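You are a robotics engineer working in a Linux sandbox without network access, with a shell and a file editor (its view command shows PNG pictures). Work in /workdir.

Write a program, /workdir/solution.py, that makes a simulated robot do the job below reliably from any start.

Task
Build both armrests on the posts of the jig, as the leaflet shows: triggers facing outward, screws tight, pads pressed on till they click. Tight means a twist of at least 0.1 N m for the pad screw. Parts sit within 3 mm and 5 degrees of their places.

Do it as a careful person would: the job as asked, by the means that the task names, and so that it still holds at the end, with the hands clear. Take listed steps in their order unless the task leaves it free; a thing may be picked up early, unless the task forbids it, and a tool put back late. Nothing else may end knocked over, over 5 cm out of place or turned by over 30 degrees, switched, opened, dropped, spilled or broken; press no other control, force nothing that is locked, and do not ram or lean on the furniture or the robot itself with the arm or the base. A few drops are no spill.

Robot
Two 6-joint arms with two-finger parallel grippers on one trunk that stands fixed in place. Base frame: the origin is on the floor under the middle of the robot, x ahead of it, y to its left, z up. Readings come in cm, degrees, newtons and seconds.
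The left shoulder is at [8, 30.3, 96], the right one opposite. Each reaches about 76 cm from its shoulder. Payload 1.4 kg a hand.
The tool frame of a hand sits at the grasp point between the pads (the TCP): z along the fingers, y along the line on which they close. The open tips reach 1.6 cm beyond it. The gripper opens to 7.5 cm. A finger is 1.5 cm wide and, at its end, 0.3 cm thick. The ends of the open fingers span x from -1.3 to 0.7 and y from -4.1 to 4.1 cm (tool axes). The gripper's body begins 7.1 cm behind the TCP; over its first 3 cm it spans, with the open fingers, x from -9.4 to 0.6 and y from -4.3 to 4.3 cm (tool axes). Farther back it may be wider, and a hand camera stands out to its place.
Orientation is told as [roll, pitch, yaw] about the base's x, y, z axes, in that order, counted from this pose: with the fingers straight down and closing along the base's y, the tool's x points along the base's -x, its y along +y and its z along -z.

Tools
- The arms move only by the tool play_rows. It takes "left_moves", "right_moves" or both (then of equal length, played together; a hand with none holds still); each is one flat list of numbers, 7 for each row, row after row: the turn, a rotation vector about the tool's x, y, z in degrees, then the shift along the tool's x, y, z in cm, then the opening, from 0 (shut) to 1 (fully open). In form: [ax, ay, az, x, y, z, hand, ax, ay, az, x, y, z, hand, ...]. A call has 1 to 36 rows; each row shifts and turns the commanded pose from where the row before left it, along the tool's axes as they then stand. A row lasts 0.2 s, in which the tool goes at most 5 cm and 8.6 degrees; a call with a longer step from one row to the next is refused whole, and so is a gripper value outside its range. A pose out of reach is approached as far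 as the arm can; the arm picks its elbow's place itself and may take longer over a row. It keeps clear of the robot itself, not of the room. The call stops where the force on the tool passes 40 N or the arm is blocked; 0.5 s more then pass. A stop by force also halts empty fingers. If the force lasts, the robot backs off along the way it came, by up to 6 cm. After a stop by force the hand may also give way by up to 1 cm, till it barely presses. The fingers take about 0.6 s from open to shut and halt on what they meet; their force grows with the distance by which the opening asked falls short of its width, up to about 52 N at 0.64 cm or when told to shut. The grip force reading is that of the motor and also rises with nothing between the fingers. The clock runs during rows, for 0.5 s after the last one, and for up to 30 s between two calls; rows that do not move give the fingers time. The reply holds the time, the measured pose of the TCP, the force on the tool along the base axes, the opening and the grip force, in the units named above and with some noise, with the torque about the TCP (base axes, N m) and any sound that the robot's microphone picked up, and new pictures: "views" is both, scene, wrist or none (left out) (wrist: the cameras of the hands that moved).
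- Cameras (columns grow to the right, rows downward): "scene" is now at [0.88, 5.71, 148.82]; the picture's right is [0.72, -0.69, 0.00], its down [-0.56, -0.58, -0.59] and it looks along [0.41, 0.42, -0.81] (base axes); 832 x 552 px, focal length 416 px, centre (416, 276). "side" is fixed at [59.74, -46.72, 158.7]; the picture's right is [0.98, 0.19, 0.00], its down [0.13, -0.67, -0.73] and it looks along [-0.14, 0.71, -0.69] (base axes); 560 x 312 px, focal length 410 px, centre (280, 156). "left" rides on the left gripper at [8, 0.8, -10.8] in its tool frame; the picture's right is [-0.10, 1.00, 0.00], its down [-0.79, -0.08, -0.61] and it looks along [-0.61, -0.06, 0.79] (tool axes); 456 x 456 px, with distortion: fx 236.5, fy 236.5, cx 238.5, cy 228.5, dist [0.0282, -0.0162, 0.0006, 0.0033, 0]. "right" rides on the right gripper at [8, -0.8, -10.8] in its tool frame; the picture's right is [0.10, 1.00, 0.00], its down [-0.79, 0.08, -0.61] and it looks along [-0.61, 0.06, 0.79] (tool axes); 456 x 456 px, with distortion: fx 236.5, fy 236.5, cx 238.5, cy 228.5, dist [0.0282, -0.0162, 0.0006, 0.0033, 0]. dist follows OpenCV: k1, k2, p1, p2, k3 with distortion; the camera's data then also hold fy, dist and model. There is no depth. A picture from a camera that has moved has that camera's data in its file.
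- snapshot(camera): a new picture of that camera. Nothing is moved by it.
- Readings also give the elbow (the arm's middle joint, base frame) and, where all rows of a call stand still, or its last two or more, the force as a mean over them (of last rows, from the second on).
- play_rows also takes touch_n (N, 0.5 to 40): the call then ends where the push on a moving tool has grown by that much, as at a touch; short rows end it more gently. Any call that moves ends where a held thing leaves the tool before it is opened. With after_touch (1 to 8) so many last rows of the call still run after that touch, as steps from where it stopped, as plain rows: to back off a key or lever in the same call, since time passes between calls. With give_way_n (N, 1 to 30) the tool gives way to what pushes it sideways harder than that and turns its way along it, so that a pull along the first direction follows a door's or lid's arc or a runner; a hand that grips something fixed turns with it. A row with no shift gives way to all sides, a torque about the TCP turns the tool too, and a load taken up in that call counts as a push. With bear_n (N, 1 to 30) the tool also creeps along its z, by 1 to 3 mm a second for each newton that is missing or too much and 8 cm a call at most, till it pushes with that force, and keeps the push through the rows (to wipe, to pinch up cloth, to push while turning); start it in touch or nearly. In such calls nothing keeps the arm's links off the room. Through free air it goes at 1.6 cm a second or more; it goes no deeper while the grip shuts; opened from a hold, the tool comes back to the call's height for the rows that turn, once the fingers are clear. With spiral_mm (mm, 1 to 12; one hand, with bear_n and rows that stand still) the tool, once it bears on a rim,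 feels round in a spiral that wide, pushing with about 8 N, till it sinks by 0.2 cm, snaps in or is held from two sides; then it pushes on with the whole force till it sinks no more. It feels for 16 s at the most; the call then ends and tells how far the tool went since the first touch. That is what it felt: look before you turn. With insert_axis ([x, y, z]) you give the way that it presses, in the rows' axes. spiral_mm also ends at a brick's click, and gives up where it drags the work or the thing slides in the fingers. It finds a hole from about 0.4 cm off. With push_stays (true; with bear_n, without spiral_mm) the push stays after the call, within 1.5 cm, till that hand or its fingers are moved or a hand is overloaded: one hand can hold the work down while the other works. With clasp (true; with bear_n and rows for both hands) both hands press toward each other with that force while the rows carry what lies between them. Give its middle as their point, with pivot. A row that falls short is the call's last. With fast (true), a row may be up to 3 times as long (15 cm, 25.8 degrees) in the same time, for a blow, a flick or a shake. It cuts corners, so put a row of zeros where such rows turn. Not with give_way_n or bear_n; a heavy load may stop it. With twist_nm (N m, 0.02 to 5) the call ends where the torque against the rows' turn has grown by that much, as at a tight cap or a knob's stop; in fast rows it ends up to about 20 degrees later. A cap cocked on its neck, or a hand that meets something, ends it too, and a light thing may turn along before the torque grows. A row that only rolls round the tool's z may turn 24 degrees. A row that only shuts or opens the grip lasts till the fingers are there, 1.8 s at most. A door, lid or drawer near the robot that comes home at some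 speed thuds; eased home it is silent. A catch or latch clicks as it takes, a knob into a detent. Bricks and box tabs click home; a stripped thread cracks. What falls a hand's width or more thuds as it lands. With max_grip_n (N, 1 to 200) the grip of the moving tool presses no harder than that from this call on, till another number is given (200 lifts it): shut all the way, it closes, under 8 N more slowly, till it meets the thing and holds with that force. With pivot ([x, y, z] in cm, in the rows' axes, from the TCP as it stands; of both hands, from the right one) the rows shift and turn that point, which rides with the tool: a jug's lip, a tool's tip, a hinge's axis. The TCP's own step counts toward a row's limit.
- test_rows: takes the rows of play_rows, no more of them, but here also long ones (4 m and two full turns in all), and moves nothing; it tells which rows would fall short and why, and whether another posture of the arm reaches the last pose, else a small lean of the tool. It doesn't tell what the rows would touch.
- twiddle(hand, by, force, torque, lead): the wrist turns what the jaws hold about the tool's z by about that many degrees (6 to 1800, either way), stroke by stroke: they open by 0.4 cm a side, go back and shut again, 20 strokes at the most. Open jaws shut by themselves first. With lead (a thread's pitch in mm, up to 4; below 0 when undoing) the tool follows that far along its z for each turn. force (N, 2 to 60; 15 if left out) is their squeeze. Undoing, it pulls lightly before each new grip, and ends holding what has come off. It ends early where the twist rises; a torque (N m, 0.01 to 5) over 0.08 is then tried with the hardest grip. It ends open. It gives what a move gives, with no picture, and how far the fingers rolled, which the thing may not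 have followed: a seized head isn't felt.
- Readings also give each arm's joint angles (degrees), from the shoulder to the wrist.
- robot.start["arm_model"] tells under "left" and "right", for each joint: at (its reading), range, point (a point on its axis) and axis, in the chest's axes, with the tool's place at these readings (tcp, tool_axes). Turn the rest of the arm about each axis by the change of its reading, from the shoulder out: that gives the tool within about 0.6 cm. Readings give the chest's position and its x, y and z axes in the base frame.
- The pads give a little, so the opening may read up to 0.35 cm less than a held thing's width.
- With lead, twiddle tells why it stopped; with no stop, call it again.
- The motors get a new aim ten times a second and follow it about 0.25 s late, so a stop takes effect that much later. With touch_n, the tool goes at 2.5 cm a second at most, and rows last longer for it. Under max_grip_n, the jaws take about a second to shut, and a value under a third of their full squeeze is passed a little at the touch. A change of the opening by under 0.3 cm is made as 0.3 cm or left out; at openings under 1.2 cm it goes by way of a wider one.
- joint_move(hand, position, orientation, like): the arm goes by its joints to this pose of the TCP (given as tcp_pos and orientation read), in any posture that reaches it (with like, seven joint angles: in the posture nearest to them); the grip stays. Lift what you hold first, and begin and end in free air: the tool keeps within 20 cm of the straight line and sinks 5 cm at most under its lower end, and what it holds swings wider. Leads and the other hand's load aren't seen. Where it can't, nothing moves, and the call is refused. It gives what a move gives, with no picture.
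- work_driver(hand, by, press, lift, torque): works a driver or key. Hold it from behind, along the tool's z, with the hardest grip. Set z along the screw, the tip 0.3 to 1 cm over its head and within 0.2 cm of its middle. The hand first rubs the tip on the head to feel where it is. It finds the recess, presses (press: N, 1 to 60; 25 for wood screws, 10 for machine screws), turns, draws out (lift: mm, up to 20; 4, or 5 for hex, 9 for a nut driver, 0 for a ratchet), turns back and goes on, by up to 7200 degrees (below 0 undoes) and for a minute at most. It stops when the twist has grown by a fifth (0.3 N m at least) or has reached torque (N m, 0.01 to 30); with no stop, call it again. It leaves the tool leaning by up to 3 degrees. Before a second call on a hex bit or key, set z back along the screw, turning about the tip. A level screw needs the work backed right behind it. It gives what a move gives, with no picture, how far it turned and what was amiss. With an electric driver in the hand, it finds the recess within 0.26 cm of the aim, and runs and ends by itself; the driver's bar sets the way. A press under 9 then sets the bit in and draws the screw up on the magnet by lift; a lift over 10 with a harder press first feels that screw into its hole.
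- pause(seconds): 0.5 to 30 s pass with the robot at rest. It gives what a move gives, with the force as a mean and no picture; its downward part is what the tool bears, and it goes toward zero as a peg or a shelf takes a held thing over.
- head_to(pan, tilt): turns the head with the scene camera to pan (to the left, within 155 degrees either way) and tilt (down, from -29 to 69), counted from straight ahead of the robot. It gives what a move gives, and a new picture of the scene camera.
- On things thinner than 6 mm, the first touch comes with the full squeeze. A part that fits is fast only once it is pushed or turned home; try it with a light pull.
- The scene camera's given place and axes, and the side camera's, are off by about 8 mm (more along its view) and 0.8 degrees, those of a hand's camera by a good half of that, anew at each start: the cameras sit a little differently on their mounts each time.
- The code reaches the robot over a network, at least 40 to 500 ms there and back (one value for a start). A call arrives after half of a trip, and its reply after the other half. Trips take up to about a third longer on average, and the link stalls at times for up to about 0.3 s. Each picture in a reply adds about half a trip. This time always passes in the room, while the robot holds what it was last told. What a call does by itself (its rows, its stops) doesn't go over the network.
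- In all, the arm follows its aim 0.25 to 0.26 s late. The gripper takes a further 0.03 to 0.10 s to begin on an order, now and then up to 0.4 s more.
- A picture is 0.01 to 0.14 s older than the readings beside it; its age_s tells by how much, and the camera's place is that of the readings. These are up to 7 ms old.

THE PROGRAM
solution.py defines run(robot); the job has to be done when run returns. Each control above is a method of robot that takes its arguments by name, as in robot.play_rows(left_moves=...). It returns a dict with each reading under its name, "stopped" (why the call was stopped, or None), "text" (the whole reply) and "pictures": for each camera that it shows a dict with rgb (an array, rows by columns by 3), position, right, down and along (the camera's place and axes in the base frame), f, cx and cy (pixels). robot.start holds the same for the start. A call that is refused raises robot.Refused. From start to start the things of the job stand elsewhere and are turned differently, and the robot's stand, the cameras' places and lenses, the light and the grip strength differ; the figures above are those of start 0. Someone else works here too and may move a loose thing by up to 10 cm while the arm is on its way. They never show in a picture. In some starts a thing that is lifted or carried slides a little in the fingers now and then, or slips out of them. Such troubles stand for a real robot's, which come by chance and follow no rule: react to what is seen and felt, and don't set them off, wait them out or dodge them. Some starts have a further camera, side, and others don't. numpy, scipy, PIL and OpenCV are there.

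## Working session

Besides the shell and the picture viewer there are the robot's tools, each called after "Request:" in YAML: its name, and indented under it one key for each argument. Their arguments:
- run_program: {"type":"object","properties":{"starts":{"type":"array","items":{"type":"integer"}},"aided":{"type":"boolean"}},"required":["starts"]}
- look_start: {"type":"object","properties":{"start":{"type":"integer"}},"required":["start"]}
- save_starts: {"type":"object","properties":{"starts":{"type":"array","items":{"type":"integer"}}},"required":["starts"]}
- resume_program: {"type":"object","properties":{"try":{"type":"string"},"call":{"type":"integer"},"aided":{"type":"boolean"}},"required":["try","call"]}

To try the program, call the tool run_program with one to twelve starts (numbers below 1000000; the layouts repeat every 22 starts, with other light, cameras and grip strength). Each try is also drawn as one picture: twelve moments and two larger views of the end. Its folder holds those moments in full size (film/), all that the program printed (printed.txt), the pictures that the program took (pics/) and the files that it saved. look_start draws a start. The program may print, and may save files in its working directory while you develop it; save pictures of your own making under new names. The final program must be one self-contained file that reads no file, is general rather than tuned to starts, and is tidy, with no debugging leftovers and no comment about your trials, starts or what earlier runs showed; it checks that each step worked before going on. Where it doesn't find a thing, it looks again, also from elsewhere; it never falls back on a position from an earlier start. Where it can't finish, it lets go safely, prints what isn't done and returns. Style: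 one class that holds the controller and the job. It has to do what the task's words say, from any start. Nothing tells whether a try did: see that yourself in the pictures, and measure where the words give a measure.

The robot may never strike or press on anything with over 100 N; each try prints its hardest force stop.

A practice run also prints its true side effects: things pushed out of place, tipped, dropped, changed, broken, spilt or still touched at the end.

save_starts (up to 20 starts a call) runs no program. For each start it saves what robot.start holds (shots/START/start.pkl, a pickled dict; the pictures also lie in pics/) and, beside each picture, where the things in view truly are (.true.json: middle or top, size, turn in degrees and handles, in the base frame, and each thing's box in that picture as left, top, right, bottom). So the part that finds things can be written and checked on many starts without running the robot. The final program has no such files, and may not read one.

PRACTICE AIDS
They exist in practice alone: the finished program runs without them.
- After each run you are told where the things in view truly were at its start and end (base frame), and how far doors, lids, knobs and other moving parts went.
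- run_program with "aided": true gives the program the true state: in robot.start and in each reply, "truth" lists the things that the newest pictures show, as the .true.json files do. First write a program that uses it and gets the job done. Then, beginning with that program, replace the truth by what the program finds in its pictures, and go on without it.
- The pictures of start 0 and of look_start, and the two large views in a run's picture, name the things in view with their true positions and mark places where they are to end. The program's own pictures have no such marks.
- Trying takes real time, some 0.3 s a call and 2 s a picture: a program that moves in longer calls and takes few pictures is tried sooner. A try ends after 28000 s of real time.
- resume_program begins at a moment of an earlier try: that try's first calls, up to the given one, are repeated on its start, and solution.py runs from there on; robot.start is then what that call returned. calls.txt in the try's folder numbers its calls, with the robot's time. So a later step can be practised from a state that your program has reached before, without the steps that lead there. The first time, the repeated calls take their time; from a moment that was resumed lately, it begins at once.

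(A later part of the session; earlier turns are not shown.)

```bash
cd /workdir && cat > t_h2.py <<'E'
from light import *
import re
rows=[]
for r in runs('073'):
    N=notes(r);L=light(r)
    for j,(n,l) in enumerate(N):
        if l.startswith('hoisted'):
            pre=[x for x in N[:j] if x[1].split()[0] in('probed','rubbed','probe')][-1]
            k=pre[0];h=[h for h in SIDES if L[n][3][h]['held']=='screw'][0]
            T=[forward(Record(side=SIDES[h],base=L[i][3][h]['base']),L[i][3][h]['q']) for i in (k,n,n+1)]
            ins=[x[1] for x in N[j:j+14] if x[1].startswith('INSERTED')]
            m=next(x[0] for x in N[j:] if x[1].startswith('INSERTED'))
            tips=apply(T[1],FINGERTIPS)
            S=[t for i in (m-1,m) for t in L[i][2].get('truth',[]) if t['name']=='pad screw' and t['centre'][2]>85]
            S0=[t for i in range(n-12,n) if L[i][2].get('pictures') for t in L[i][2].get('truth',[]) if t['name']=='pad screw' and t['centre'][2]>86.4]
            s=min(S,key=lambda t:norm(np.array(t['centre'][:2])-S0[-1]['centre'][:2])) if S and S0 else None
            rows.append((float(N[j+1][1].split()[-1][:-1]),r[-2:],n,h[0],l,N[j+1][1],'moved',fmt(apply(T[1],FINGERTIPS)-apply(T[0],FINGERTIPS)),'tilt %.0f'%np.degrees(np.arccos(-T[1][2,2])),ins[0][15:],s and (s['centre'][2],s['tilt'])))
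rows.sort(key=first,reverse=True)
for x in rows: print(*x[1:])
E
python3 t_h2.py
```

```text
83 532 r hoisted 0.02 down [0.11 0.08 1.74] moved [0.15 0.14 1.12] tilt 60 0.38 [0.18 0.73] (86.5, 67)
82 543 l hoisted 0.09 down [0.00 -0.18 1.37] moved [0.08 -0.04 0.61] tilt 41 0.25 [0.23 0.80] (86.5, 66)
80 425 r hoisted 0.19 down [0.07 -0.16 1.32] moved [0.13 0.10 0.52] tilt 48 0.49 [0.06 0.91] (86.6, 78)
94 529 r hoisted 0.06 down [-0.19 0.05 1.32] moved [0.06 0.03 0.71] tilt 45 0.72 [0.09 0.68] (86.3, 0)
78 565 r hoisted 0.18 down [-0.01 0.02 1.23] moved [0.07 0.01 0.41] tilt 42 0.76 [0.30 0.77] (86.3, 0)
78 526 r hoisted 0.09 down [-0.13 -0.03 1.21] moved [-0.05 -0.01 0.58] tilt 42 0.82 [0.19 0.73] (86.3, 0)
77 461 r hoisted 0.05 down [0.05 0.03 1.17] moved [0.06 -0.08 0.31] tilt 50 0.76 [0.14 0.68] (86.3, 0)
85 673 r hoisted 0.09 down [-0.05 -0.04 1.16] moved [-0.00 0.06 0.38] tilt 46 0.74 [0.13 0.81] (86.3, 0)
79 514 l hoisted 0.19 down [-0.06 -0.01 1.14] moved [-0.01 0.00 0.42] tilt 42 0.72 [0.08 0.63] (86.3, 0)
85 707 r hoisted 0.04 down [0.02 0.04 1.07] moved [-0.01 -0.09 0.44] tilt 55 0.69 [0.20 0.63] (86.3, 0)
87 558 l hoisted 0.07 down [-0.01 0.10 1.01] moved [0.00 -0.01 0.30] tilt 41 0.75 [0.08 0.67] (86.3, 0)
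82 512 l hoisted -0.04 down [0.03 -0.13 0.98] moved [-0.13 0.04 0.20] tilt 41 0.64 [0.14 0.59] (86.3, 0)
84 540 l hoisted 0.13 down [-0.01 0.02 0.95] moved [0.04 0.01 0.08] tilt 42 0.75 [0.17 0.81] (86.3, 0)
77 614 r hoisted 0.15 down [0.03 -0.04 0.94] moved [-0.03 -0.03 0.08] tilt 41 0.80 [0.15 0.70] (86.3, 0)
92 688 r hoisted -0.01 down [-0.04 -0.02 0.94] moved [0.00 0.00 0.34] tilt 51 0.75 [0.15 0.67] (86.3, 0)
79 561 l hoisted 0.04 down [0.02 -0.04 0.91] moved [-0.02 0.02 0.24] tilt 41 0.71 [0.20 0.67] (86.3, 0)
83 430 r hoisted 0.20 down [0.01 -0.13 0.91] moved [-0.00 0.01 0.03] tilt 51 0.58 [0.09 0.84] (86.3, 0)
85 530 r hoisted 0.18 down [0.05 -0.13 0.89] moved [-0.01 -0.01 0.07] tilt 48 0.68 [0.08 0.68] (86.3, 0)
83 573 r hoisted 0.30 down [-0.04 0.02 0.88] moved [0.00 0.00 0.00] tilt 46 0.67 [0.08 0.80] (86.5, 65)
80 392 l hoisted 0.25 down [0.02 0.04 0.87] moved [0.00 0.00 0.00] tilt 41 0.64 [0.03 0.64] (86.6, 78)
92 568 l hoisted 0.33 down [0.04 0.05 0.87] moved [0.00 0.00 0.00] tilt 45 0.78 [0.08 0.69] (86.3, 0)
81 511 r hoisted 0.38 down [0.07 -0.04 0.86] moved [0.00 0.00 0.00] tilt 49 0.70 [0.18 0.94] (86.3, 0)
83 490 r hoisted 0.27 down [-0.02 -0.04 0.86] moved [0.00 0.00 0.00] tilt 48 0.76 [0.12 0.72] (86.3, 0)
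84 591 l hoisted 0.28 down [-0.27 -0.11 0.86] moved [0.00 0.00 0.00] tilt 42 0.81 [0.09 0.81] (86.3, 0)
92 605 l hoisted 0.03 down [-0.06 0.01 0.86] moved [0.04 -0.02 0.23] tilt 42 0.82 [0.16 0.76] (86.3, 0)
87 519 l hoisted 0.36 down [-0.10 0.11 0.85] moved [0.00 0.00 0.00] tilt 41 0.71 [0.23 0.89] (86.5, 65)
87 671 l hoisted 0.29 down [-0.04 -0.23 0.85] moved [0.00 0.00 0.00] tilt 54 0.64 [0.22 0.68] (86.3, 0)
92 637 l hoisted 0.43 down [0.17 -0.16 0.85] moved [0.00 0.00 0.00] tilt 66 0.81 [0.21 0.70] (86.3, 0)
81 556 r hoisted 0.36 down [0.05 -0.13 0.84] moved [0.00 0.00 0.00] tilt 43 0.43 [0.22 1.02] (86.5, 60)
84 677 l hoisted 0.32 down [0.05 0.10 0.84] moved [0.00 0.00 0.00] tilt 40 0.70 [0.19 0.79] (86.3, 0)
94 487 l hoisted 0.31 down [0.01 0.00 0.84] moved [0.00 0.00 0.00] tilt 41 0.65 [0.16 0.78] (86.3, 0)
84 646 l hoisted 0.22 down [-0.18 -0.02 0.83] moved [0.00 0.00 0.00] tilt 40 0.74 [0.14 0.76] (86.3, 0)
80 358 r hoisted 0.22 down [0.03 -0.09 0.80] moved [-0.01 0.01 0.01] tilt 59 0.85 [0.08 0.72] (86.3, 0)
82 467 r hoisted 0.22 down [0.05 -0.10 0.80] moved [0.01 -0.03 0.02] tilt 43 0.86 [0.08 0.64] (86.3, 0)
78 435 r hoisted 0.12 down [0.09 -0.11 0.79] moved [0.01 -0.08 0.09] tilt 71 0.85 [0.04 0.73] (86.3, 0)
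79 418 l hoisted 0.20 down [0.04 0.10 0.78] moved [-0.02 0.00 0.04] tilt 57 0.84 [0.03 0.62] (86.3, 0)
77 556 l hoisted 0.28 down [0.00 0.03 0.77] moved [0.00 0.00 0.00] tilt 42 0 [0.00 0.68] (86.3, 0)
81 598 r hoisted 0.12 down [0.03 -0.11 0.77] moved [0.11 0.06 0.16] tilt 42 0.73 [0.12 0.75] (86.5, 60)
78 403 l hoisted 0.27 down [-0.00 0.18 0.75] moved [0.00 0.00 0.00] tilt 68 0.75 [0.10 0.79] (86.3, 0)
94 393 r hoisted 0.19 down [-0.10 -0.15 0.73] moved [0.02 0.00 0.02] tilt 66 0.71 [0.39 0.76] (86.3, 0)
82 390 r hoisted 0.14 down [0.08 -0.06 0.72] moved [0.03 -0.07 0.09] tilt 45 0.72 [0.17 0.73] (86.3, 0)
85 564 l hoisted 0.07 down [-0.01 -0.06 0.72] moved [-0.06 -0.00 0.07] tilt 47 0.79 [0.18 0.72] (86.3, 0)
87 629 l hoisted 0.18 down [0.03 -0.07 0.72] moved [0.00 0.05 0.07] tilt 41 0.69 [0.02 0.66] (86.3, 0)
77 493 l hoisted 0.08 down [0.04 0.06 0.68] moved [-0.06 0.05 -0.02] tilt 50 0 [0.00 0.68] (86.3, 0)
94 356 l hoisted 0.23 down [0.06 0.07 0.68] moved [0.00 0.00 0.00] tilt 42 0.71 [0.07 0.74] (86.3, 0)
81 473 l hoisted 0.10 down [0.01 0.11 0.66] moved [-0.09 -0.03 -0.02] tilt 40 0.72 [0.13 0.77] (86.3, 0)
79 476 r hoisted -0.01 down [0.01 -0.03 0.65] moved [-0.02 -0.03 0.07] tilt 48 0.72 [0.13 0.62] (86.3, 0)
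```

```bash
cd /workdir && ls && wc -l src/* && cat mk.py && cat dev.json && cat solution.py
```

```text
__pycache__
ba1.pkl
ba1.py
ba2.py
blk.py
blk2.py
body_fit.py
cal.pkl
cal2.pkl
cands.pkl
cfg.py
column_err.npy
dev.json
dev.py
devb.py
dv.py
e1.py
e2.py
e3.py
e4.py
e5.py
ed.py
err1.py
err2.py
exp_body.py
fg1.py
fg2.py
final.py
full.py
full_rake.py
hv.sh
hy.py
jigs.pkl
jigviews.pkl
kin.py
knock.py
lay.py
light.py
lin.pkl
lp.py
mk.py
mo.py
notes.txt
nt.sh
off.py
off2.py
ov.py
p1.py
p2.py
p_a.py
pad_err.npy
pics
plate_err.npy
rel.json
rel_exp.py
replay.py
resume.json
runs
scan.py
scr_err.py
shape.py
shape2.py
sheet.py
shots
sim.py
sim_a.txt
sim_b.txt
slips.py
sm.py
sm.sh
solution.py
spring_err.npy
src
src_drag
src_v1
src_v10
src_v2
src_v3
src_v4
src_v5
src_v6
src_v7
src_v8
src_v9
start0
sw.py
t1.py
t10.py
t11.py
t12.py
t13.py
t14.py
t15.py
t16.py
t17.py
t18.py
t19.py
t2.py
t20.py
t21.py
t22.py
t23.py
t24.py
t25.py
t26.py
t27.py
t28.py
t29.py
t3.py
t30.py
t31.py
t32.py
t33.py
t34.py
t35.py
t36.py
t37.py
t38.py
t39.py
t4.py
t40.py
t41.py
t42.py
t43.py
t44.py
t45.py
t46.py
t47.py
t48.py
t49.py
t5.py
t50.py
t51.py
t52.py
t53.py
t54.py
t55.py
t56.py
t57.py
t58.py
t59.py
t6.py
t60.py
t61.py
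t62.py
t63.py
t7.py
t70.py
t71.py
t72.py
t73.py
t74.py
t75.py
t76.py
t77.py
t8.py
t80.py
t81.py
t82.py
t83.py
t84.py
t85.py
t86.py
t87.py
t88.py
t89.py
t9.py
t90.py
t_63.py
t_65.py
t_bl.py
t_f.py
t_f2.py
t_h.py
t_h2.py
t_in.py
t_l.py
t_lf.py
t_m.py
t_n2.py
t_nudge.py
t_pb.py
t_q.py
t_r.py
t_r2.py
t_rel.py
t_rel2.py
t_s.py
t_sl.py
t_st.py
t_tum.py
t_tw.py
t_v.py
t_w.py
tab.py
tr.py
trigger_err.npy
trk0.py
tw.py
v
vis0.py
x1.py
x10.py
x11.py
x12.py
x13.py
x14.py
x15.py
x16.json
x16.py
x17.py
x18.py
x2.py
x3.py
x4.py
x5.py
x6.py
x7.py
x8.py
x9.py
   219 src/a_geo.py
   241 src/b1_shapes.py
    89 src/b2_models.py
   274 src/b3_vision.py
   162 src/b4_detect.py
   391 src/c_motion.py
   360 src/d_look.py
   152 src/e_plan.py
   540 src/f_job.py
   169 src/g_main.py
  2597 total
"""Builds final.py from src/, without the development notes."""
import ast,glob,re
src=''.join(open(f).read() for f in sorted(glob.glob('/workdir/src/*.py')))
tree=ast.parse(src);lines=src.split('\n');drop=set()
for n in ast.walk(tree):
    if isinstance(n,ast.Expr) and isinstance(n.value,ast.Call) and isinstance(n.value.func,ast.Attribute) and n.value.func.attr in('note','checkpoint'):
        drop|=set(range(n.lineno-1,n.end_lineno))
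body='\n'.join(l for k,l in enumerate(lines) if k not in drop).rstrip('\n')
head='''"""Builds both armrests on the posts of the jig.

The head camera finds the jig and the parts, and pictures of the jig calibrate the arms and their cameras. One hand
brings each part to its seat while the cameras of both hands watch it. The electric driver tightens the screws till its
clutch clicks, and the pads are pressed on till they snap home.
"""
'''
out=head+body+'\n\n\ndef run(robot):\n    ArmrestBuilder(robot).run()\n'
compile(out,'final.py','exec');open('/workdir/final.py','w').write(out);print(len(out.split('\n')),'lines')
{"real":6500,"troubles":8,"exp":0}
import sys;sys.path.insert(0,'/workdir')
from full import run
```

```bash
cd /workdir && cat src/f_job.py
```

```text
    # ------------------------------------------------------------ handling parts

    def find(self, kind):
        """A loose part of this kind, and the close view in which it has just been seen."""
        for _ in range(6):
            if not any(thing.sure for thing in self.loose(kind)):
                self.survey()
                self.locate(kind, 1)
            known = [thing for thing in self.loose(kind) if thing.sure]
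            if not known:
                break
            view, thing = self.look_at(min(known, key=lambda thing: thing.tries))
            if thing:
                return view, thing
        raise Trouble('no %s was found' % kind)

    def pick(self, arm, thing, grasp):
        kind = thing.kind
        self.park(self.other(arm))
        above = inverse(arm, shift(z=3.5) @ thing.pose @ grasp.approach)
        arm.opening = next((opening for opening in (7.5, 6, 4.5, 3) if opening > grasp.opening
                            and self.clearance(arm, above, opening) > 1), grasp.opening)
        view = self.go_and_look(arm, above)
        others = [t for t in self.things if t is not thing]
        options, least = [], (0.5 if kind in SHINY else 0.65) - 0.15 * has_fallen(thing)
        for pose in [thing.pose] + [pose for _, pose in detect(view, kind, others, thing.pose[:3, 3], 1.5, int(kind in SHINY), RESTS[kind])]:
            part = resting(kind, shift(*(pose - thing.pose)[:2, 3]) @ thing.pose, 0.5, 3)
            view.hand.step = np.zeros(6)
            seen, share = fit([(view, part)], others + [part], (4, 3, 2, 2), 5)[0]
            options.append((share if seen > 5 else least, world(part), view.hand.step))
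        share, pose, view.hand.step = max(options, key=first)
        self.note('pre-grasp', np.array([o[0] for o in options]), pose[:3,3]-thing.pose[:3,3], view.hand.step, pictures=[(view, [body(kind, pose)])])
        if share < least:
            self.forget(thing)
            raise Trouble('the %s is no longer where it was' % kind)
        thing.pose = pose
        self.trust(arm, view.hand)
        goal = thing.pose @ grasp.approach
        wider = [grasp.opening + extra for extra in ((0.8,) if kind in SHINY else (2.8, 1.6, 0.8))]
        room = partial(self.clearance, arm, inverse(arm, goal), ignore=[thing], table=False, partner=False, sweep=3.5)
        self.jaws(arm, next((opening for opening in np.minimum(wider, FULL_OPENING) if room(opening) > 0.8), grasp.opening))
        self.line(arm, shift(z=0.6) @ goal)
        self.settle(arm, goal, FINGERTIPS, -0.12, 0.12, 0.08)
        miss = to_step(inv(self.tool(arm)) @ goal)
        self.jaws(arm, 0, grasp.squeeze or PARTS[kind].squeeze)
        arm.held, arm.grip, arm.grip_width = thing, from_step(miss * [1, 0, 1, 0, 1, 0]) @ inv(grasp.pose), grasp.width
        arm.first_grip, thing.seat = arm.grip, None
        self.note('gripped', miss, arm.width, self.reply[arm.name + '_grasp_force'])
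        self.line(arm, shift(z=3.5) @ goal, learn=0)
        if grasp.twists:
            arm.grip_width = max(arm.width, 0.7 if kind == 'screw' else grasp.width - 0.25)
        self.check_grip(arm)

    def check_grip(self, arm):
        if arm.width < 0.25:
            self.lose(arm)
        if abs(arm.width - arm.grip_width + 0.1) > 0.4:
            raise Trouble('the %s is not in the fingers as it should be' % arm.held.kind)

    def release(self, arm, way):
        """Open the fingers a little and draw the hand back."""
        room, arm.held = 0.5 if arm.held.kind == 'screw' else 0.9, None
        self.jaws(arm, arm.width + room)
        self.line(arm, shift(*way) @ self.tool(arm), learn=0, hold=2)

    def put_down(self, arm, pose):
        goal = pose @ inv(arm.grip)
        goal = shift(z=max(0, TABLE + 0.06 - apply(goal, FINGER[:, :3])[:, 2].min())) @ goal
        self.travel(arm, shift(z=3) @ goal)
        self.line(arm, shift(z=0.4) @ goal)
        self.settle(arm, goal, FINGERTIPS, 0.1, 0.5, 0.2)
        height = apply(self.tool(arm), FINGERTIPS)[2] - apply(goal, FINGERTIPS)[2]
        self.probe(arm, FINGERTIPS, height + 0.1, height - 0.2)
        arm.held.pose, arm.held.distance = pose, np.inf
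        overhung = arm.held.kind == 'column' and pose[2, 2] > 0.7 and goal[2, 3] < TABLE + 6
        self.release(arm, -4.5 * unit(goal[:3, 2] * [1, 1, 0]) + [0, 0, 0.5] if overhung else [0, 0, 3.5])

    def rake(self, thing):
        """Push a part into the open with shut fingers."""
        arm, tool, way, outcome = self.choose_stroke(thing)
        self.note('RAKE', thing.kind, arm.name, apply(tool, FINGER_ENDS), way, inverse(arm, tool), outcome[:2, 3], yaw_of(outcome))
        self.park(self.other(arm))
        self.jaws(arm, 0, 20)
        self.travel(arm, shift(z=3) @ tool)
        self.line(arm, shift(z=0.6) @ tool)
        self.settle(arm, tool, FINGER_ENDS, -0.1, 0.1, 0.12, 5)
        if thing.kind in FOOTPRINTS:
            self.line(arm, shift(*way) @ tool, step=0.4, learn=0)
        else:
            for share in (0, 1):
                self.line(arm, shift(*share * way - [0, 0, 0.4]) @ tool, step=0.4, learn=0, push=(FINGER_ENDS, [0, 0, -1.5]))
        self.note('raked', apply(self.tool(arm), FINGER_ENDS))
        self.line(arm, shift(*way + [0, 0, 3]) @ tool, learn=0)
        thing.pose, thing.distance = outcome, np.inf
        self.look_at(thing)

    def set_aside(self, arm):
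        """Put what the hand holds back on the table: level if it can be, or else with the hand turned as it was at the pick."""
        stages, spheres = self.staging_poses(arm.held), box_beads(BOXES[arm.held.kind])
        slid = to_step(arm.grip @ inv(arm.first_grip)) * [1, 0, 1, 0, 1, 0]
        arm.grip = from_step(slid * (arm.held.kind not in SHINY)) @ arm.first_grip
        if not np.isfinite(self.put_costs(arm, arm.held, stages, [grasp(inv(arm.grip), arm.width)], 3.2).min()):
            now, then = (place_beads(stages[0] @ inv(arm.first_grip) @ grip, spheres)[:, 2].min() for grip in (arm.grip, arm.first_grip))
            stages, arm.grip = shift(z=max(then - now, 0)) @ stages, arm.first_grip
        self.put_down(arm, stages[self.best_pose(arm, shift(z=0.3) @ stages, 3.2)])

    def tip_out(self, arm, end, away):
        """Tilt the held plate over a free spot, clear of a place, so that what lies in it slides off one end."""
        stages = self.staging_poses(arm.held)
        stages = stages[norm(stages[:, :2, 3] - away[:2]) > 10]
        options, boxes = [], self.obstacles([arm.held])
        for side, low in itertools.product((1, -1), repeat=2):
            corner = shift(2 * side, 7 * low)
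            tilts = np.array([shift(z=0.7) @ shift(x=2 * side) @ rot(X, -low * angle) @ rot(Y, side * min(angle, 18)) @ inv(corner)
                              for angle in range(0, 61, 10)])
            poses = stages[:, None] @ tilts
            costs = self.put_costs(arm, arm.held, poses.reshape(-1, 4, 4), [grasp(inv(arm.grip), arm.width)], 1).reshape(len(stages), -1)
            room = box_gap(np.c_[apply(stages, [0, 3 * low, 0.5]), np.zeros(len(stages))][:, None], *boxes)
            for path, cost in zip(poses, costs.max(1) + (low != end) + 0.2 * np.maximum(9 - room, 0) + self.random.uniform(0, 0.6, len(stages))):
                options.append((cost, path @ inv(arm.grip)))
        for cost, path in sorted(options, key=first)[:40]:
            if np.isfinite(cost) and self.clearance(arm, inverse(arm, path), partner=False).min() > 0.4:
                self.travel(arm, shift(z=2.5) @ path[0])
                self.drive(arm, inverse(arm, path).repeat(2, 0), learn=0)
                self.play(arm, [arm.aim + (-1) ** k * np.array([0, 0, 0, 1.5, 1.5, 4]) for k in range(8)] + [arm.aim], hold=3)
                self.note('tipped', cost, arm.held.pose[:3, 3])
                self.line(arm, shift(z=1) @ path[-1], learn=0)
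                return
        raise Trouble('there is no room to tip the plate out')

    def post_observer(self, arm, seat):
        """Bring the other hand's camera to where it best adds to what this hand's camera tells of the held part."""
        observer, part, marks = self.other(arm), arm.held, np.array(PARTS[arm.held.kind].marks)
        observer.opening = FULL_OPENING
        hands, parts = self.robot_bodies()
        parts = [piece for piece in parts if hands[arm.name] in lineage(piece)]

        def telling(viewer, q):
            camera = body('block', forward(viewer, q) @ viewer.mount)
            blockers = [piece for piece in parts if piece.kind != 'camera' or viewer is observer]
            return information(Record(**{**vars(viewer.lens), 'camera': camera, 'robot_parts': blockers}), part, self.things)

        def doubt(q):
            covariance = np.linalg.inv(own + telling(observer, q))
            levers = np.vstack([np.c_[np.eye(3), np.radians(np.cross(np.eye(3), mark)).T] for mark in marks])
            return np.diag(levers @ covariance @ levers.T) @ np.tile([1, 1, 0.3], len(marks))

        own = telling(arm, self.joints(arm)) + np.diag(np.array([0.3, 0.3, 0.3, 4, 4, 4]) ** -2.0)
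        for near, far in ((13, 22), (20, 34)):
            options, rays = self.viewpoints(observer, apply(world(part), marks.mean(0)), near, far, clear=False)
            steep = unit(rays)[:, 2]
            good = (steep > 0.2) & (norm(options - self.joints(observer)) > 25)
            for height in (seat.part.stand, seat.part.entry + 3.5):
                good &= self.apart(observer, options, inverse(arm, self.over(arm, seat, height))) > 1.5
            merits = [doubt(q) * (1 + 6 * max(seat.part.steep - rise, 0)) for q, rise in zip(options[good][:70], steep[good])]
            for goal in options[good][np.argsort(merits)[:25 * (len(merits) > 3)].astype(int)]:
                if self.route(observer, goal, 0):
                    self.travel(observer, goal)
                    return

    def measure(self, arm):
        """Find from both hands' cameras how the held part sits in the fingers, and where the hands are against the jig."""
        views = self.views(arm, self.other(arm))
        hand, shiny = views[0].hand, arm.held.kind in SHINY
        grip, doubt, pivot = arm.grip, GRIP_DOUBT, shift(*FINGERTIPS)
        if shiny:
            # Coils and threads are hard to make out, so each look starts afresh from how they were at the pick.
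            grip = arm.first_grip
            doubt, pivot = AXIAL_GRIP_DOUBT, pivot @ rot(Y, np.degrees(np.arctan2(grip[0, 2], grip[2, 2])))
        fixed = [thing for thing in self.things if not thing.loose and thing.kind in ('jig', 'column', 'trigger', 'plate', 'holder')]
        fingers = [part for part in views[1].robot_parts if part.kind == 'finger' and part.parent is hand]

        def sight(swing, slide, wide):
            guess = pivot @ rot(Y, swing) @ inv(pivot) @ grip @ shift(z=-slide)
            held = loosened(arm.held.kind, guess, np.multiply(doubt, [wide, 1, wide, 1, wide, 1]), pivot, hand)
            bodies = [thing if thing is self.jig else loosened(thing.kind, thing.usual, SEAT_DOUBT, thing.usual @ shift(*PARTS[thing.kind].middle))
                      for thing in fixed]
            others = bodies + [held] + [thing for thing in self.things if thing not in fixed + [arm.held]]
            for view in views:
                view.hand.step = np.zeros(6)
            fit([(views[1], item) for item in bodies], others, (4, 3), 4)
            carried = [(view, held) for view in views] + [(views[1], finger) for finger in fingers]
            search(carried + [(views[0], item) for item in bodies], others, [hand, held.parent], reach=16 if wide == 1 else 28)
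            results = fit(carried + [(view, item) for view in views for item in bodies], others, (3, 3, 2, 2))
            self.note('measured', results[:4], held.parent.step, hand.step, views[1].hand.step, np.array([overall(results[4 + k::len(bodies)]) for k in range(len(bodies))]),
                      pictures=[(view, bodies + [held] + fingers) for view in views])
            return overall(results[:2]), world(held), list(map(world, bodies)), [view.hand.step for view in views]

        outcomes = [sight(0, 0, 1)]
        for swing, slide in SLIPS:
            if not shiny and max(outcomes, key=first)[0] < 0.7:
                outcomes.append(sight(swing, slide, 3))
        share, pose, poses, steps = max(outcomes, key=first)
        if not shiny and share < 0.58:
            raise Trouble('the %s cannot be made out in the fingers' % arm.held.kind)
        for thing, found in zip(fixed, poses):
            thing.pose = found
        for view, step in zip(views, steps):
            view.hand.step = step
            self.trust(view.arm, view.hand)
        arm.grip, arm.held.pose = inv(world(hand)) @ pose, pose

    def miss(self, arm, seat):
        """Where the leading point of the held part is, counted from its place."""
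        mark = PARTS[arm.held.kind].marks[0]
        return apply(inv(seat.host.pose) @ self.tool(arm) @ arm.grip, mark) - apply(seat.offset, mark)

    def over(self, arm, seat, height, aside=(0, 0)):
        """The tool pose that holds the part over its seat."""
        return seat.host.pose @ shift(*aside, height) @ seat.offset @ inv(arm.grip)

    def tip(self, arm):
        return apply(arm.grip, PARTS[arm.held.kind].marks[0])

    def hover(self, arm, seat, height, aside=(0, 0), highest=0.7, lowest=0.12, looks=4):
        """Bring the held part, by eye, to where a dip of the shoulder lands it at this height over its seat."""
        part = seat.part
        for _ in range(looks):
            self.settle(arm, self.over(arm, seat, height, aside), self.tip(arm), lowest, highest, part.aim, 4, part.turn)
            self.measure(arm)
            self.note('hover', self.miss(arm, seat), to_step(inv(seat.host.pose @ seat.offset) @ arm.held.pose)[3:])
            if self.settle(arm, self.over(arm, seat, height, aside), self.tip(arm), lowest - 0.07, highest + 0.2, 1.25 * part.aim, 0, 1.5 * part.turn):
                return

    def approach(self, arm, seat):
        """Carry the held part to just over its seat, with the other hand's camera looking on."""
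        self.travel(arm, self.over(arm, seat, seat.part.entry + 1.5))
        arm.held.seat = seat
        self.check_grip(arm)
        self.post_observer(arm, seat)
        self.measure(arm)
        self.line(arm, self.over(arm, seat, seat.part.entry + 0.7))

    def feel_about(self, arm, seat):
        """Places round a seat's middle to try in turn; every few tries the onlooking camera moves to a new spot."""
        for count, aside in enumerate(SEARCH):
            if count % 3 == 2:
                self.post_observer(arm, seat)
                self.measure(arm)
            yield aside

    def upper_hole(self, seat):
        """How far the plate's hole lies beside a screw's seat in the column."""
        spots = apply(inv(seat.host.pose) @ seat.post.parts['plate'].pose, PARTS['plate'].marks)
        return min(spots[:, :2] - seat.offset[:2, 3], key=norm)

    def enter(self, arm, seat, release=None):
< truncated lines 249-288 >
...joint_room(inverse(arm, askew(*signs, 6, 2.5, 0, 0, 0.9))))
        for side, end in corners:
            point, axes = self.tip(arm), (seat.host.pose @ seat.offset)[:3, :3] * [side, end, 1]
            self.line(arm, askew(side, end, 6, 2.5, 0.3, 0.3, 0.9))
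            self.settle(arm, askew(side, end, 6, 2.5, 0.3, 0.3), point, 0.6, 1.1, 0.08, 4, 0.6)
            for pose, force in (((6, 2.5, 0.3, 0.3), [0, 0, -3]), ((6, 2.5, 0.3, 0), [0, -3, -2.5]), ((6, 0, 0.3, 0), [0, -2.5, -3]),
                                ((6, 0, 0, 0), [-4, 0, -3]), ((0, 0, 0, 0, -0.5), [-3, 0, -5]), ((0, 0, 0, 0, -0.9), [0, 0, -6])):
                self.lean(arm, askew(side, end, *pose), point, axes @ force)
            self.lean(arm, self.tool(arm), point, [0, 0, -1], 2)
            self.measure(arm)
            self.note('pad', self.misfit(arm.held, seat))
            if (self.misfit(arm.held, seat) < [0.5, 0.55]).all():
                return
            self.line(arm, self.over(arm, seat, seat.part.entry + 0.8), learn=0)
            self.check_grip(arm)
            self.measure(arm)
        raise Trouble('the pad does not go onto its plate')

    def press_home(self, pad):
        """Press on the middle of a pad with shut fingers, harder each time, till it clicks."""
        top, options = apply(pad.pose, [0, 0, PAD_HEIGHT]), []
        tools = np.array([pinch(*top, heading, tilt) for heading in range(-80, 81, 10) for tilt in range(0, 61, 4)])
        for arm in self.arms.values():
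            for tool, cost in zip(tools, self.grasp_costs(arm, pad, tools, 0, 2.5)):
                if np.isfinite(cost):
                    q = inverse(arm, tool)
                    way = apply(tool, FINGER_ENDS) - link_poses(arm, q)[2][:3, 3]
                    force = np.r_[way[:2] / max(-way[2], norm(way[:2]) / 0.4), -1]
                    options.append((cost + 30 * abs(self.lead(arm, q, (FINGER_ENDS, force))).max(), arm, tool, force))
        if not options:
            raise Trouble('no hand reaches the top of the pad')
        cost, arm, tool, force = min(options, key=first)
        self.note('press', cost, arm.name, inverse(arm, tool), force)
        self.park(self.other(arm))
        self.travel(arm, shift(z=2.5) @ tool)
        self.jaws(arm, 0, 20)
        self.line(arm, shift(z=-0.2) @ tool, learn=0)
        for newtons in (18, 22, 26, 30, 34, 38):
            self.bear(arm, inverse(arm, tool), FINGER_ENDS, 5)
            self.lean(arm, tool, FINGER_ENDS, newtons * force, 4, 2)
            self.note('  pressed', newtons, apply(self.tool(arm), FINGER_ENDS) - apply(tool, FINGER_ENDS), self.reply[arm.name + '_wrist_force'])
            self.lean(arm, tool, FINGER_ENDS, [0, 0, -3], 3, 0)
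            if self.heard('snap'):
                break
        self.line(arm, shift(z=2.5) @ tool, learn=0)
        if not self.heard('snap'):
            raise Trouble('the pad did not click')

    def heard(self, word):
        return any(word in sound for sound in self.sounds)

    def insert(self, arm, seat, grasp):
        """Put the held part into its seat and let go of it; if it does not rest there as it should, take it again."""
        thing, self.sounds = arm.held, []
        for attempt in range(3):
            if attempt:
                thing.pose = flat(*thing.pose[:2, 3], yaw_of(thing.pose), max(thing.pose[2, 3], (seat.host.pose @ seat.offset)[2, 3] + grasp.release))
                self.pick(arm, thing, grasp)
            if thing.kind == 'pad':
                self.seat_pad(arm, seat)
            else:
                self.enter(arm, seat, grasp.release)
            if thing.kind == 'column':
                self.slide_down(arm, seat)
            elif thing.kind == 'plate':
                self.hover(arm, seat, 0.35, highest=0.13, lowest=-0.13, looks=6)
            elif thing.kind == 'screw':
                # Fingertips that open on the plate's floor catch in it and throw the plate off.
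                gap = apply(inv(seat.host.pose @ seat.offset) @ self.tool(arm), FINGER[:, :3])[:, 2].min()
                self.hoist(arm, FINGERTIPS, min(0.34 - gap, 1.05 - self.miss(arm, seat)[2]))
                self.note('hoisted', gap)
            self.note('down', self.miss(arm, seat))
            self.release(arm, [0, 0, 3.5])
            if self.seated(arm, thing, seat):
                return
        self.forget(thing)
        raise Trouble('the %s does not stay in its seat' % thing.kind)

    def check_fall(self):
        """Look whether a part that slipped over its seat has fallen into it."""
        (arm, thing), self.fallen = self.fallen, None
        self.park(self.other(arm))
        if not self.seated(arm, thing, thing.seat, (1, 2), 0.15):
            self.forget(thing)

    def seated(self, arm, thing, seat, looks=(0, 1, 2), caution=0):
        """Whether a part is seen to rest in its seat, and so counts as mounted. In doubt, the hand's camera looks again from elsewhere."""
        part, let_go, place = seat.part, thing.pose, seat.host.pose @ seat.offset
        for look in looks:
            if look:
                options, rays = self.viewpoints(arm, top_of(thing), part.distance - 4, part.distance + 6)
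                if len(options):
                    self.travel(arm, options[np.argmax(unit(rays)[:, 2] + self.random.uniform(0, 0.4, len(options)))], hold=3)
            views, results = self.views(arm, self.other(arm)), []
            for guess, roam in ((place @ shift(z=part.stand), 0), (let_go, 0), (let_go, 2)):
                results.append(self.inspect(thing, views, guess, roam))
                share, thing.pose = max(results, key=first)
                beside, over = self.misfit(thing, seat)
                self.note('INSERTED', thing.kind, share, self.misfit(thing, seat))
                if share > caution + (0.45 if thing.kind in SHINY else 0.6) and beside < part.play and over < part.stand + 0.4:
                    found = to_step(inv(place) @ thing.pose) * [1, 1, 0, 0, 0, 1] * (thing.kind in ('trigger', 'plate'))
                    thing.pose = thing.usual = place @ from_step(found) @ shift(z=part.stand)
                    thing.loose, seat.post.parts[seat.name] = False, thing
                    return True
        return False

    def misfit(self, thing, seat):
        """How far the marks of a part lie beside their places at the most, and how far over them."""
        marks = PARTS[thing.kind].marks
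        misses = apply(inv(seat.host.pose) @ thing.pose, marks) - apply(seat.offset, marks)
        return np.array([norm(misses[:, :2]).max(), misses[:, 2].max()])

    def inspect(self, thing, views, guess, roam):
        """How much of a part's outline is seen where it has come to rest on the jig, and its pose. It is sought near a guess."""
        part = loosened(thing.kind, guess, [0.3, 0.3, 0.5, 4, 4, 4], guess @ shift(*PARTS[thing.kind].middle))
        fixed = [t for t in self.things if not t.loose and t.kind in ('jig', 'column', 'trigger', 'plate') and t is not thing]
        others = [part] + [t for t in self.things if t is not thing]
        if roam:
            search([(view, part) for view in views], others, [part.parent], roam, 24)
        results = fit([(view, item) for item in [part] + fixed for view in views], others, (5, 4, 3, 2, 2), 3).reshape(-1, len(views), 2)
        self.note('inspected', results[0], part.parent.step, np.array([overall(r) for r in results[1:]]), pictures=[(view, [part]) for view in views])
        if thing.kind == 'screw' and overall(results[1 + fixed.index(thing.seat.post.parts['plate'])]) < 0.5:
            return 0, guess
        return overall(results[0]), world(part)

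    def seats(self, kind, post, hole=0):
        """The poses in which a part may go onto a post; hole tells a screw's place along the column's top."""
        height, yaws = SEATS[kind]
        if kind == 'column':
            host, offsets = self.jig, [shift(0, 7 * post.side, height) @ rot(Z, 90 * post.side)]
        else:
            host = {**post.plan, **post.parts}['plate' if kind == 'pad' else 'column']
            height -= post.driven.get(hole, 0)
            offsets = [shift(1.35 * (kind == 'trigger'), hole, height) @ rot(Z, yaw) for yaw in yaws]
        return [Record(post=post, name=hole or kind, part=PARTS[kind], host=host, offset=offset) for offset in offsets]

    def open_seats(self, kind):
        """The seats that a part of this kind may take next. Of a post's screws the far one comes first, so no hand passes over one."""
        seats = []
        for post in self.posts:
            for name in [name for name in (holes(post) if kind == 'screw' else [kind]) if name not in post.parts][:1]:
                seats += self.seats(kind, post, name if kind == 'screw' else 0)
        return seats

    # ------------------------------------------------------------ the driver

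    def draw_driver(self, screws):
        """Take the driver from its holder, with the arm and the grasp that reach all screws; each is a list of seats."""
        grasps = GRASPS['driver']

        def costs(arm):
            return self.put_costs(arm, self.driver, [self.driver.pose], grasps, 7.5)[0] + sum(
                self.put_costs(arm, self.driver, [seat.host.pose @ seat.offset for seat in seats], grasps, 2.5).min(0) for seats in screws)

        cost, arm, grasp = min(((cost, arm, grasp.pose) for arm in self.arms.values() for cost, grasp in zip(costs(arm), grasps)), key=first)
        if not np.isfinite(cost):
            raise Trouble('no grasp of the driver reaches all screws')
        self.park(self.other(arm))
        arm.opening = FULL_OPENING
        view = self.go_and_look(arm, self.driver.pose @ grasp @ shift(z=-6))
        foot = body('block', self.holder.pose, sigma=[0.6, 0.6, 0.05, 0.1, 0.1, 2])
        pair = [body('driver', DRIVER_STOWED, foot), body('holder', np.eye(4), foot)]
        results = fit([(view, item) for item in pair], pair, (6, 4, 3, 2, 2), 10)
        self.note('driver', cost, results, foot.step, view.hand.step, pictures=[(view, pair[::-1])])
        if results[0, 1] < 0.5:
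            raise Trouble('the driver is not in its holder')
        self.driver.pose, self.holder.pose = map(world, pair)
        self.holder.usual = self.holder.pose
        self.trust(arm, view.hand)
        goal = self.driver.pose @ grasp
        self.line(arm, goal)
        self.settle(arm, goal, FINGERTIPS, -0.15, 0.15, 0.08)
        self.jaws(arm, 0)
        start, arm.aim = self.tool(arm), arm.read.copy()
        arm.held, arm.grip, arm.grip_width = self.driver, inv(start) @ self.driver.pose, grasps[0].width
        self.note('gripped', to_step(inv(goal) @ start), arm.width)
        self.check_grip(arm)
        for rise in range(1, 9):
            self.line(arm, shift(z=rise) @ start, learn=0)
            self.note('  drawn', rise, to_step(inv(self.holder.pose) @ self.driver.pose), self.reply[arm.name + '_wrist_force'])
            if self.tool(arm)[2, 3] < start[2, 3] + rise - 2.5:
                raise Trouble('the driver sticks in its holder')
        return arm

    def set_bit(self, arm, seat):
        """Put the bit into a screw's recess."""
        self.approach(arm, seat)
        for aside in self.feel_about(arm, seat):
            self.hover(arm, seat, seat.part.mouth, aside, lowest=0.2)
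            height = self.miss(arm, seat)[2]
            self.probe(arm, self.tip(arm), height - seat.part.stand + 0.15, height - seat.part.entry - 0.1)
            self.measure(arm)
            miss = self.miss(arm, seat)
            self.note('bit', miss)
            if norm(miss[:2] - aside) < 0.17 and miss[2] < seat.part.mouth - 0.16:
                return
            self.hoist(arm, self.tip(arm), seat.part.entry + 0.5 - miss[2])
        raise Trouble('the bit does not find the screw')

    def run_screw(self, arm, seat):
        """Press the driver on till its clutch clicks; returns whether the screw is tight."""
        start, height = self.tool(arm), self.miss(arm, seat)[2]
        force, most, heights, twists, self.sounds = 11.0, 15.0, [], [], []
        self.bear(arm, inverse(arm, start), self.tip(arm), 6)
        for _ in range(30):
            q = inverse(arm, shift(z=max(self.miss(arm, seat)[2] - height, -1.4)) @ start)
            while self.bear(arm, q, self.tip(arm), force)['stopped'] and force > 8:
                force = most = force - 0.75
            reply = self.call('pause', seconds=2)
            heights.append(self.miss(arm, seat)[2])
            twists.append(reply[arm.name + '_moment'][2])
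            self.note('  run', force, self.miss(arm, seat), twists[-1], reply[arm.name + '_wrist_force'])
            if self.heard('click') or norm(self.miss(arm, seat)[:2]) > 0.8 or len(heights) > 8 and heights[-9] - heights[-1] < 0.04:
                break
            if len(heights) > 1 and heights[-2] - heights[-1] < 0.08:
                force = min(force + 0.75, most)
        twisted = self.heard('click') or np.mean(twists[-3:]) - np.percentile(twists, 10) > 0.22
        self.bear(arm, q, self.tip(arm), 3)
        # The twist that is left in the bit wedges it in the recess.
        centre = apply(self.tool(arm), self.tip(arm))
        unwound = shift(*centre) @ rot(Z, 8) @ shift(*-centre) @ self.tool(arm)
        self.line(arm, unwound, learn=0, push=(self.tip(arm), [0, 0, -3]))
        self.measure(arm)
        miss = self.miss(arm, seat)
        self.note('run', twisted, miss, self.reply[arm.name + '_moment'])
        seated = norm(miss[:2]) < 0.45
        if seated:
            seat.post.driven[seat.name] = np.clip(seat.part.stand - miss[2] + seat.post.driven.get(seat.name, 0), 0, 0.75)
        for turn in (0, 5, -5, 10):
            self.line(arm, shift(z=2.5) @ shift(*centre) @ rot(Z, turn) @ shift(*-centre) @ unwound, learn=0)
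            self.note('  out', self.miss(arm, seat))
            if self.miss(arm, seat)[2] > miss[2] + 1.2:
                return twisted and seated and seat.post.driven[seat.name] > 0.42
        raise Trouble('the bit sticks in the screw')

    def slide_down(self, arm, seat):
        """Let the held part slide down its guide till it stops."""
        for _ in range(12):
            height = self.miss(arm, seat)[2]
            self.line(arm, self.over(arm, seat, max(height - 1, -0.2)), step=0.3, learn=0.3 * (height > 1), push=(self.tip(arm), [0, 0, -0.5]))
            self.note('  slid', self.miss(arm, seat), self.reply[arm.name + '_wrist_force'])
            if self.miss(arm, seat)[2] > height - 0.05:
                return

    def stow_driver(self, arm):
        seat = Record(part=PARTS['driver'], host=self.holder, offset=DRIVER_STOWED)
        self.enter(arm, seat)
        self.slide_down(arm, seat)
        self.note('stowed', self.miss(arm, seat))
        arm.held = None
        self.jaws(arm, FULL_OPENING)
        self.line(arm, self.tool(arm) @ shift(z=-6), learn=0)
        self.driver.pose = self.holder.pose @ DRIVER_STOWED
```

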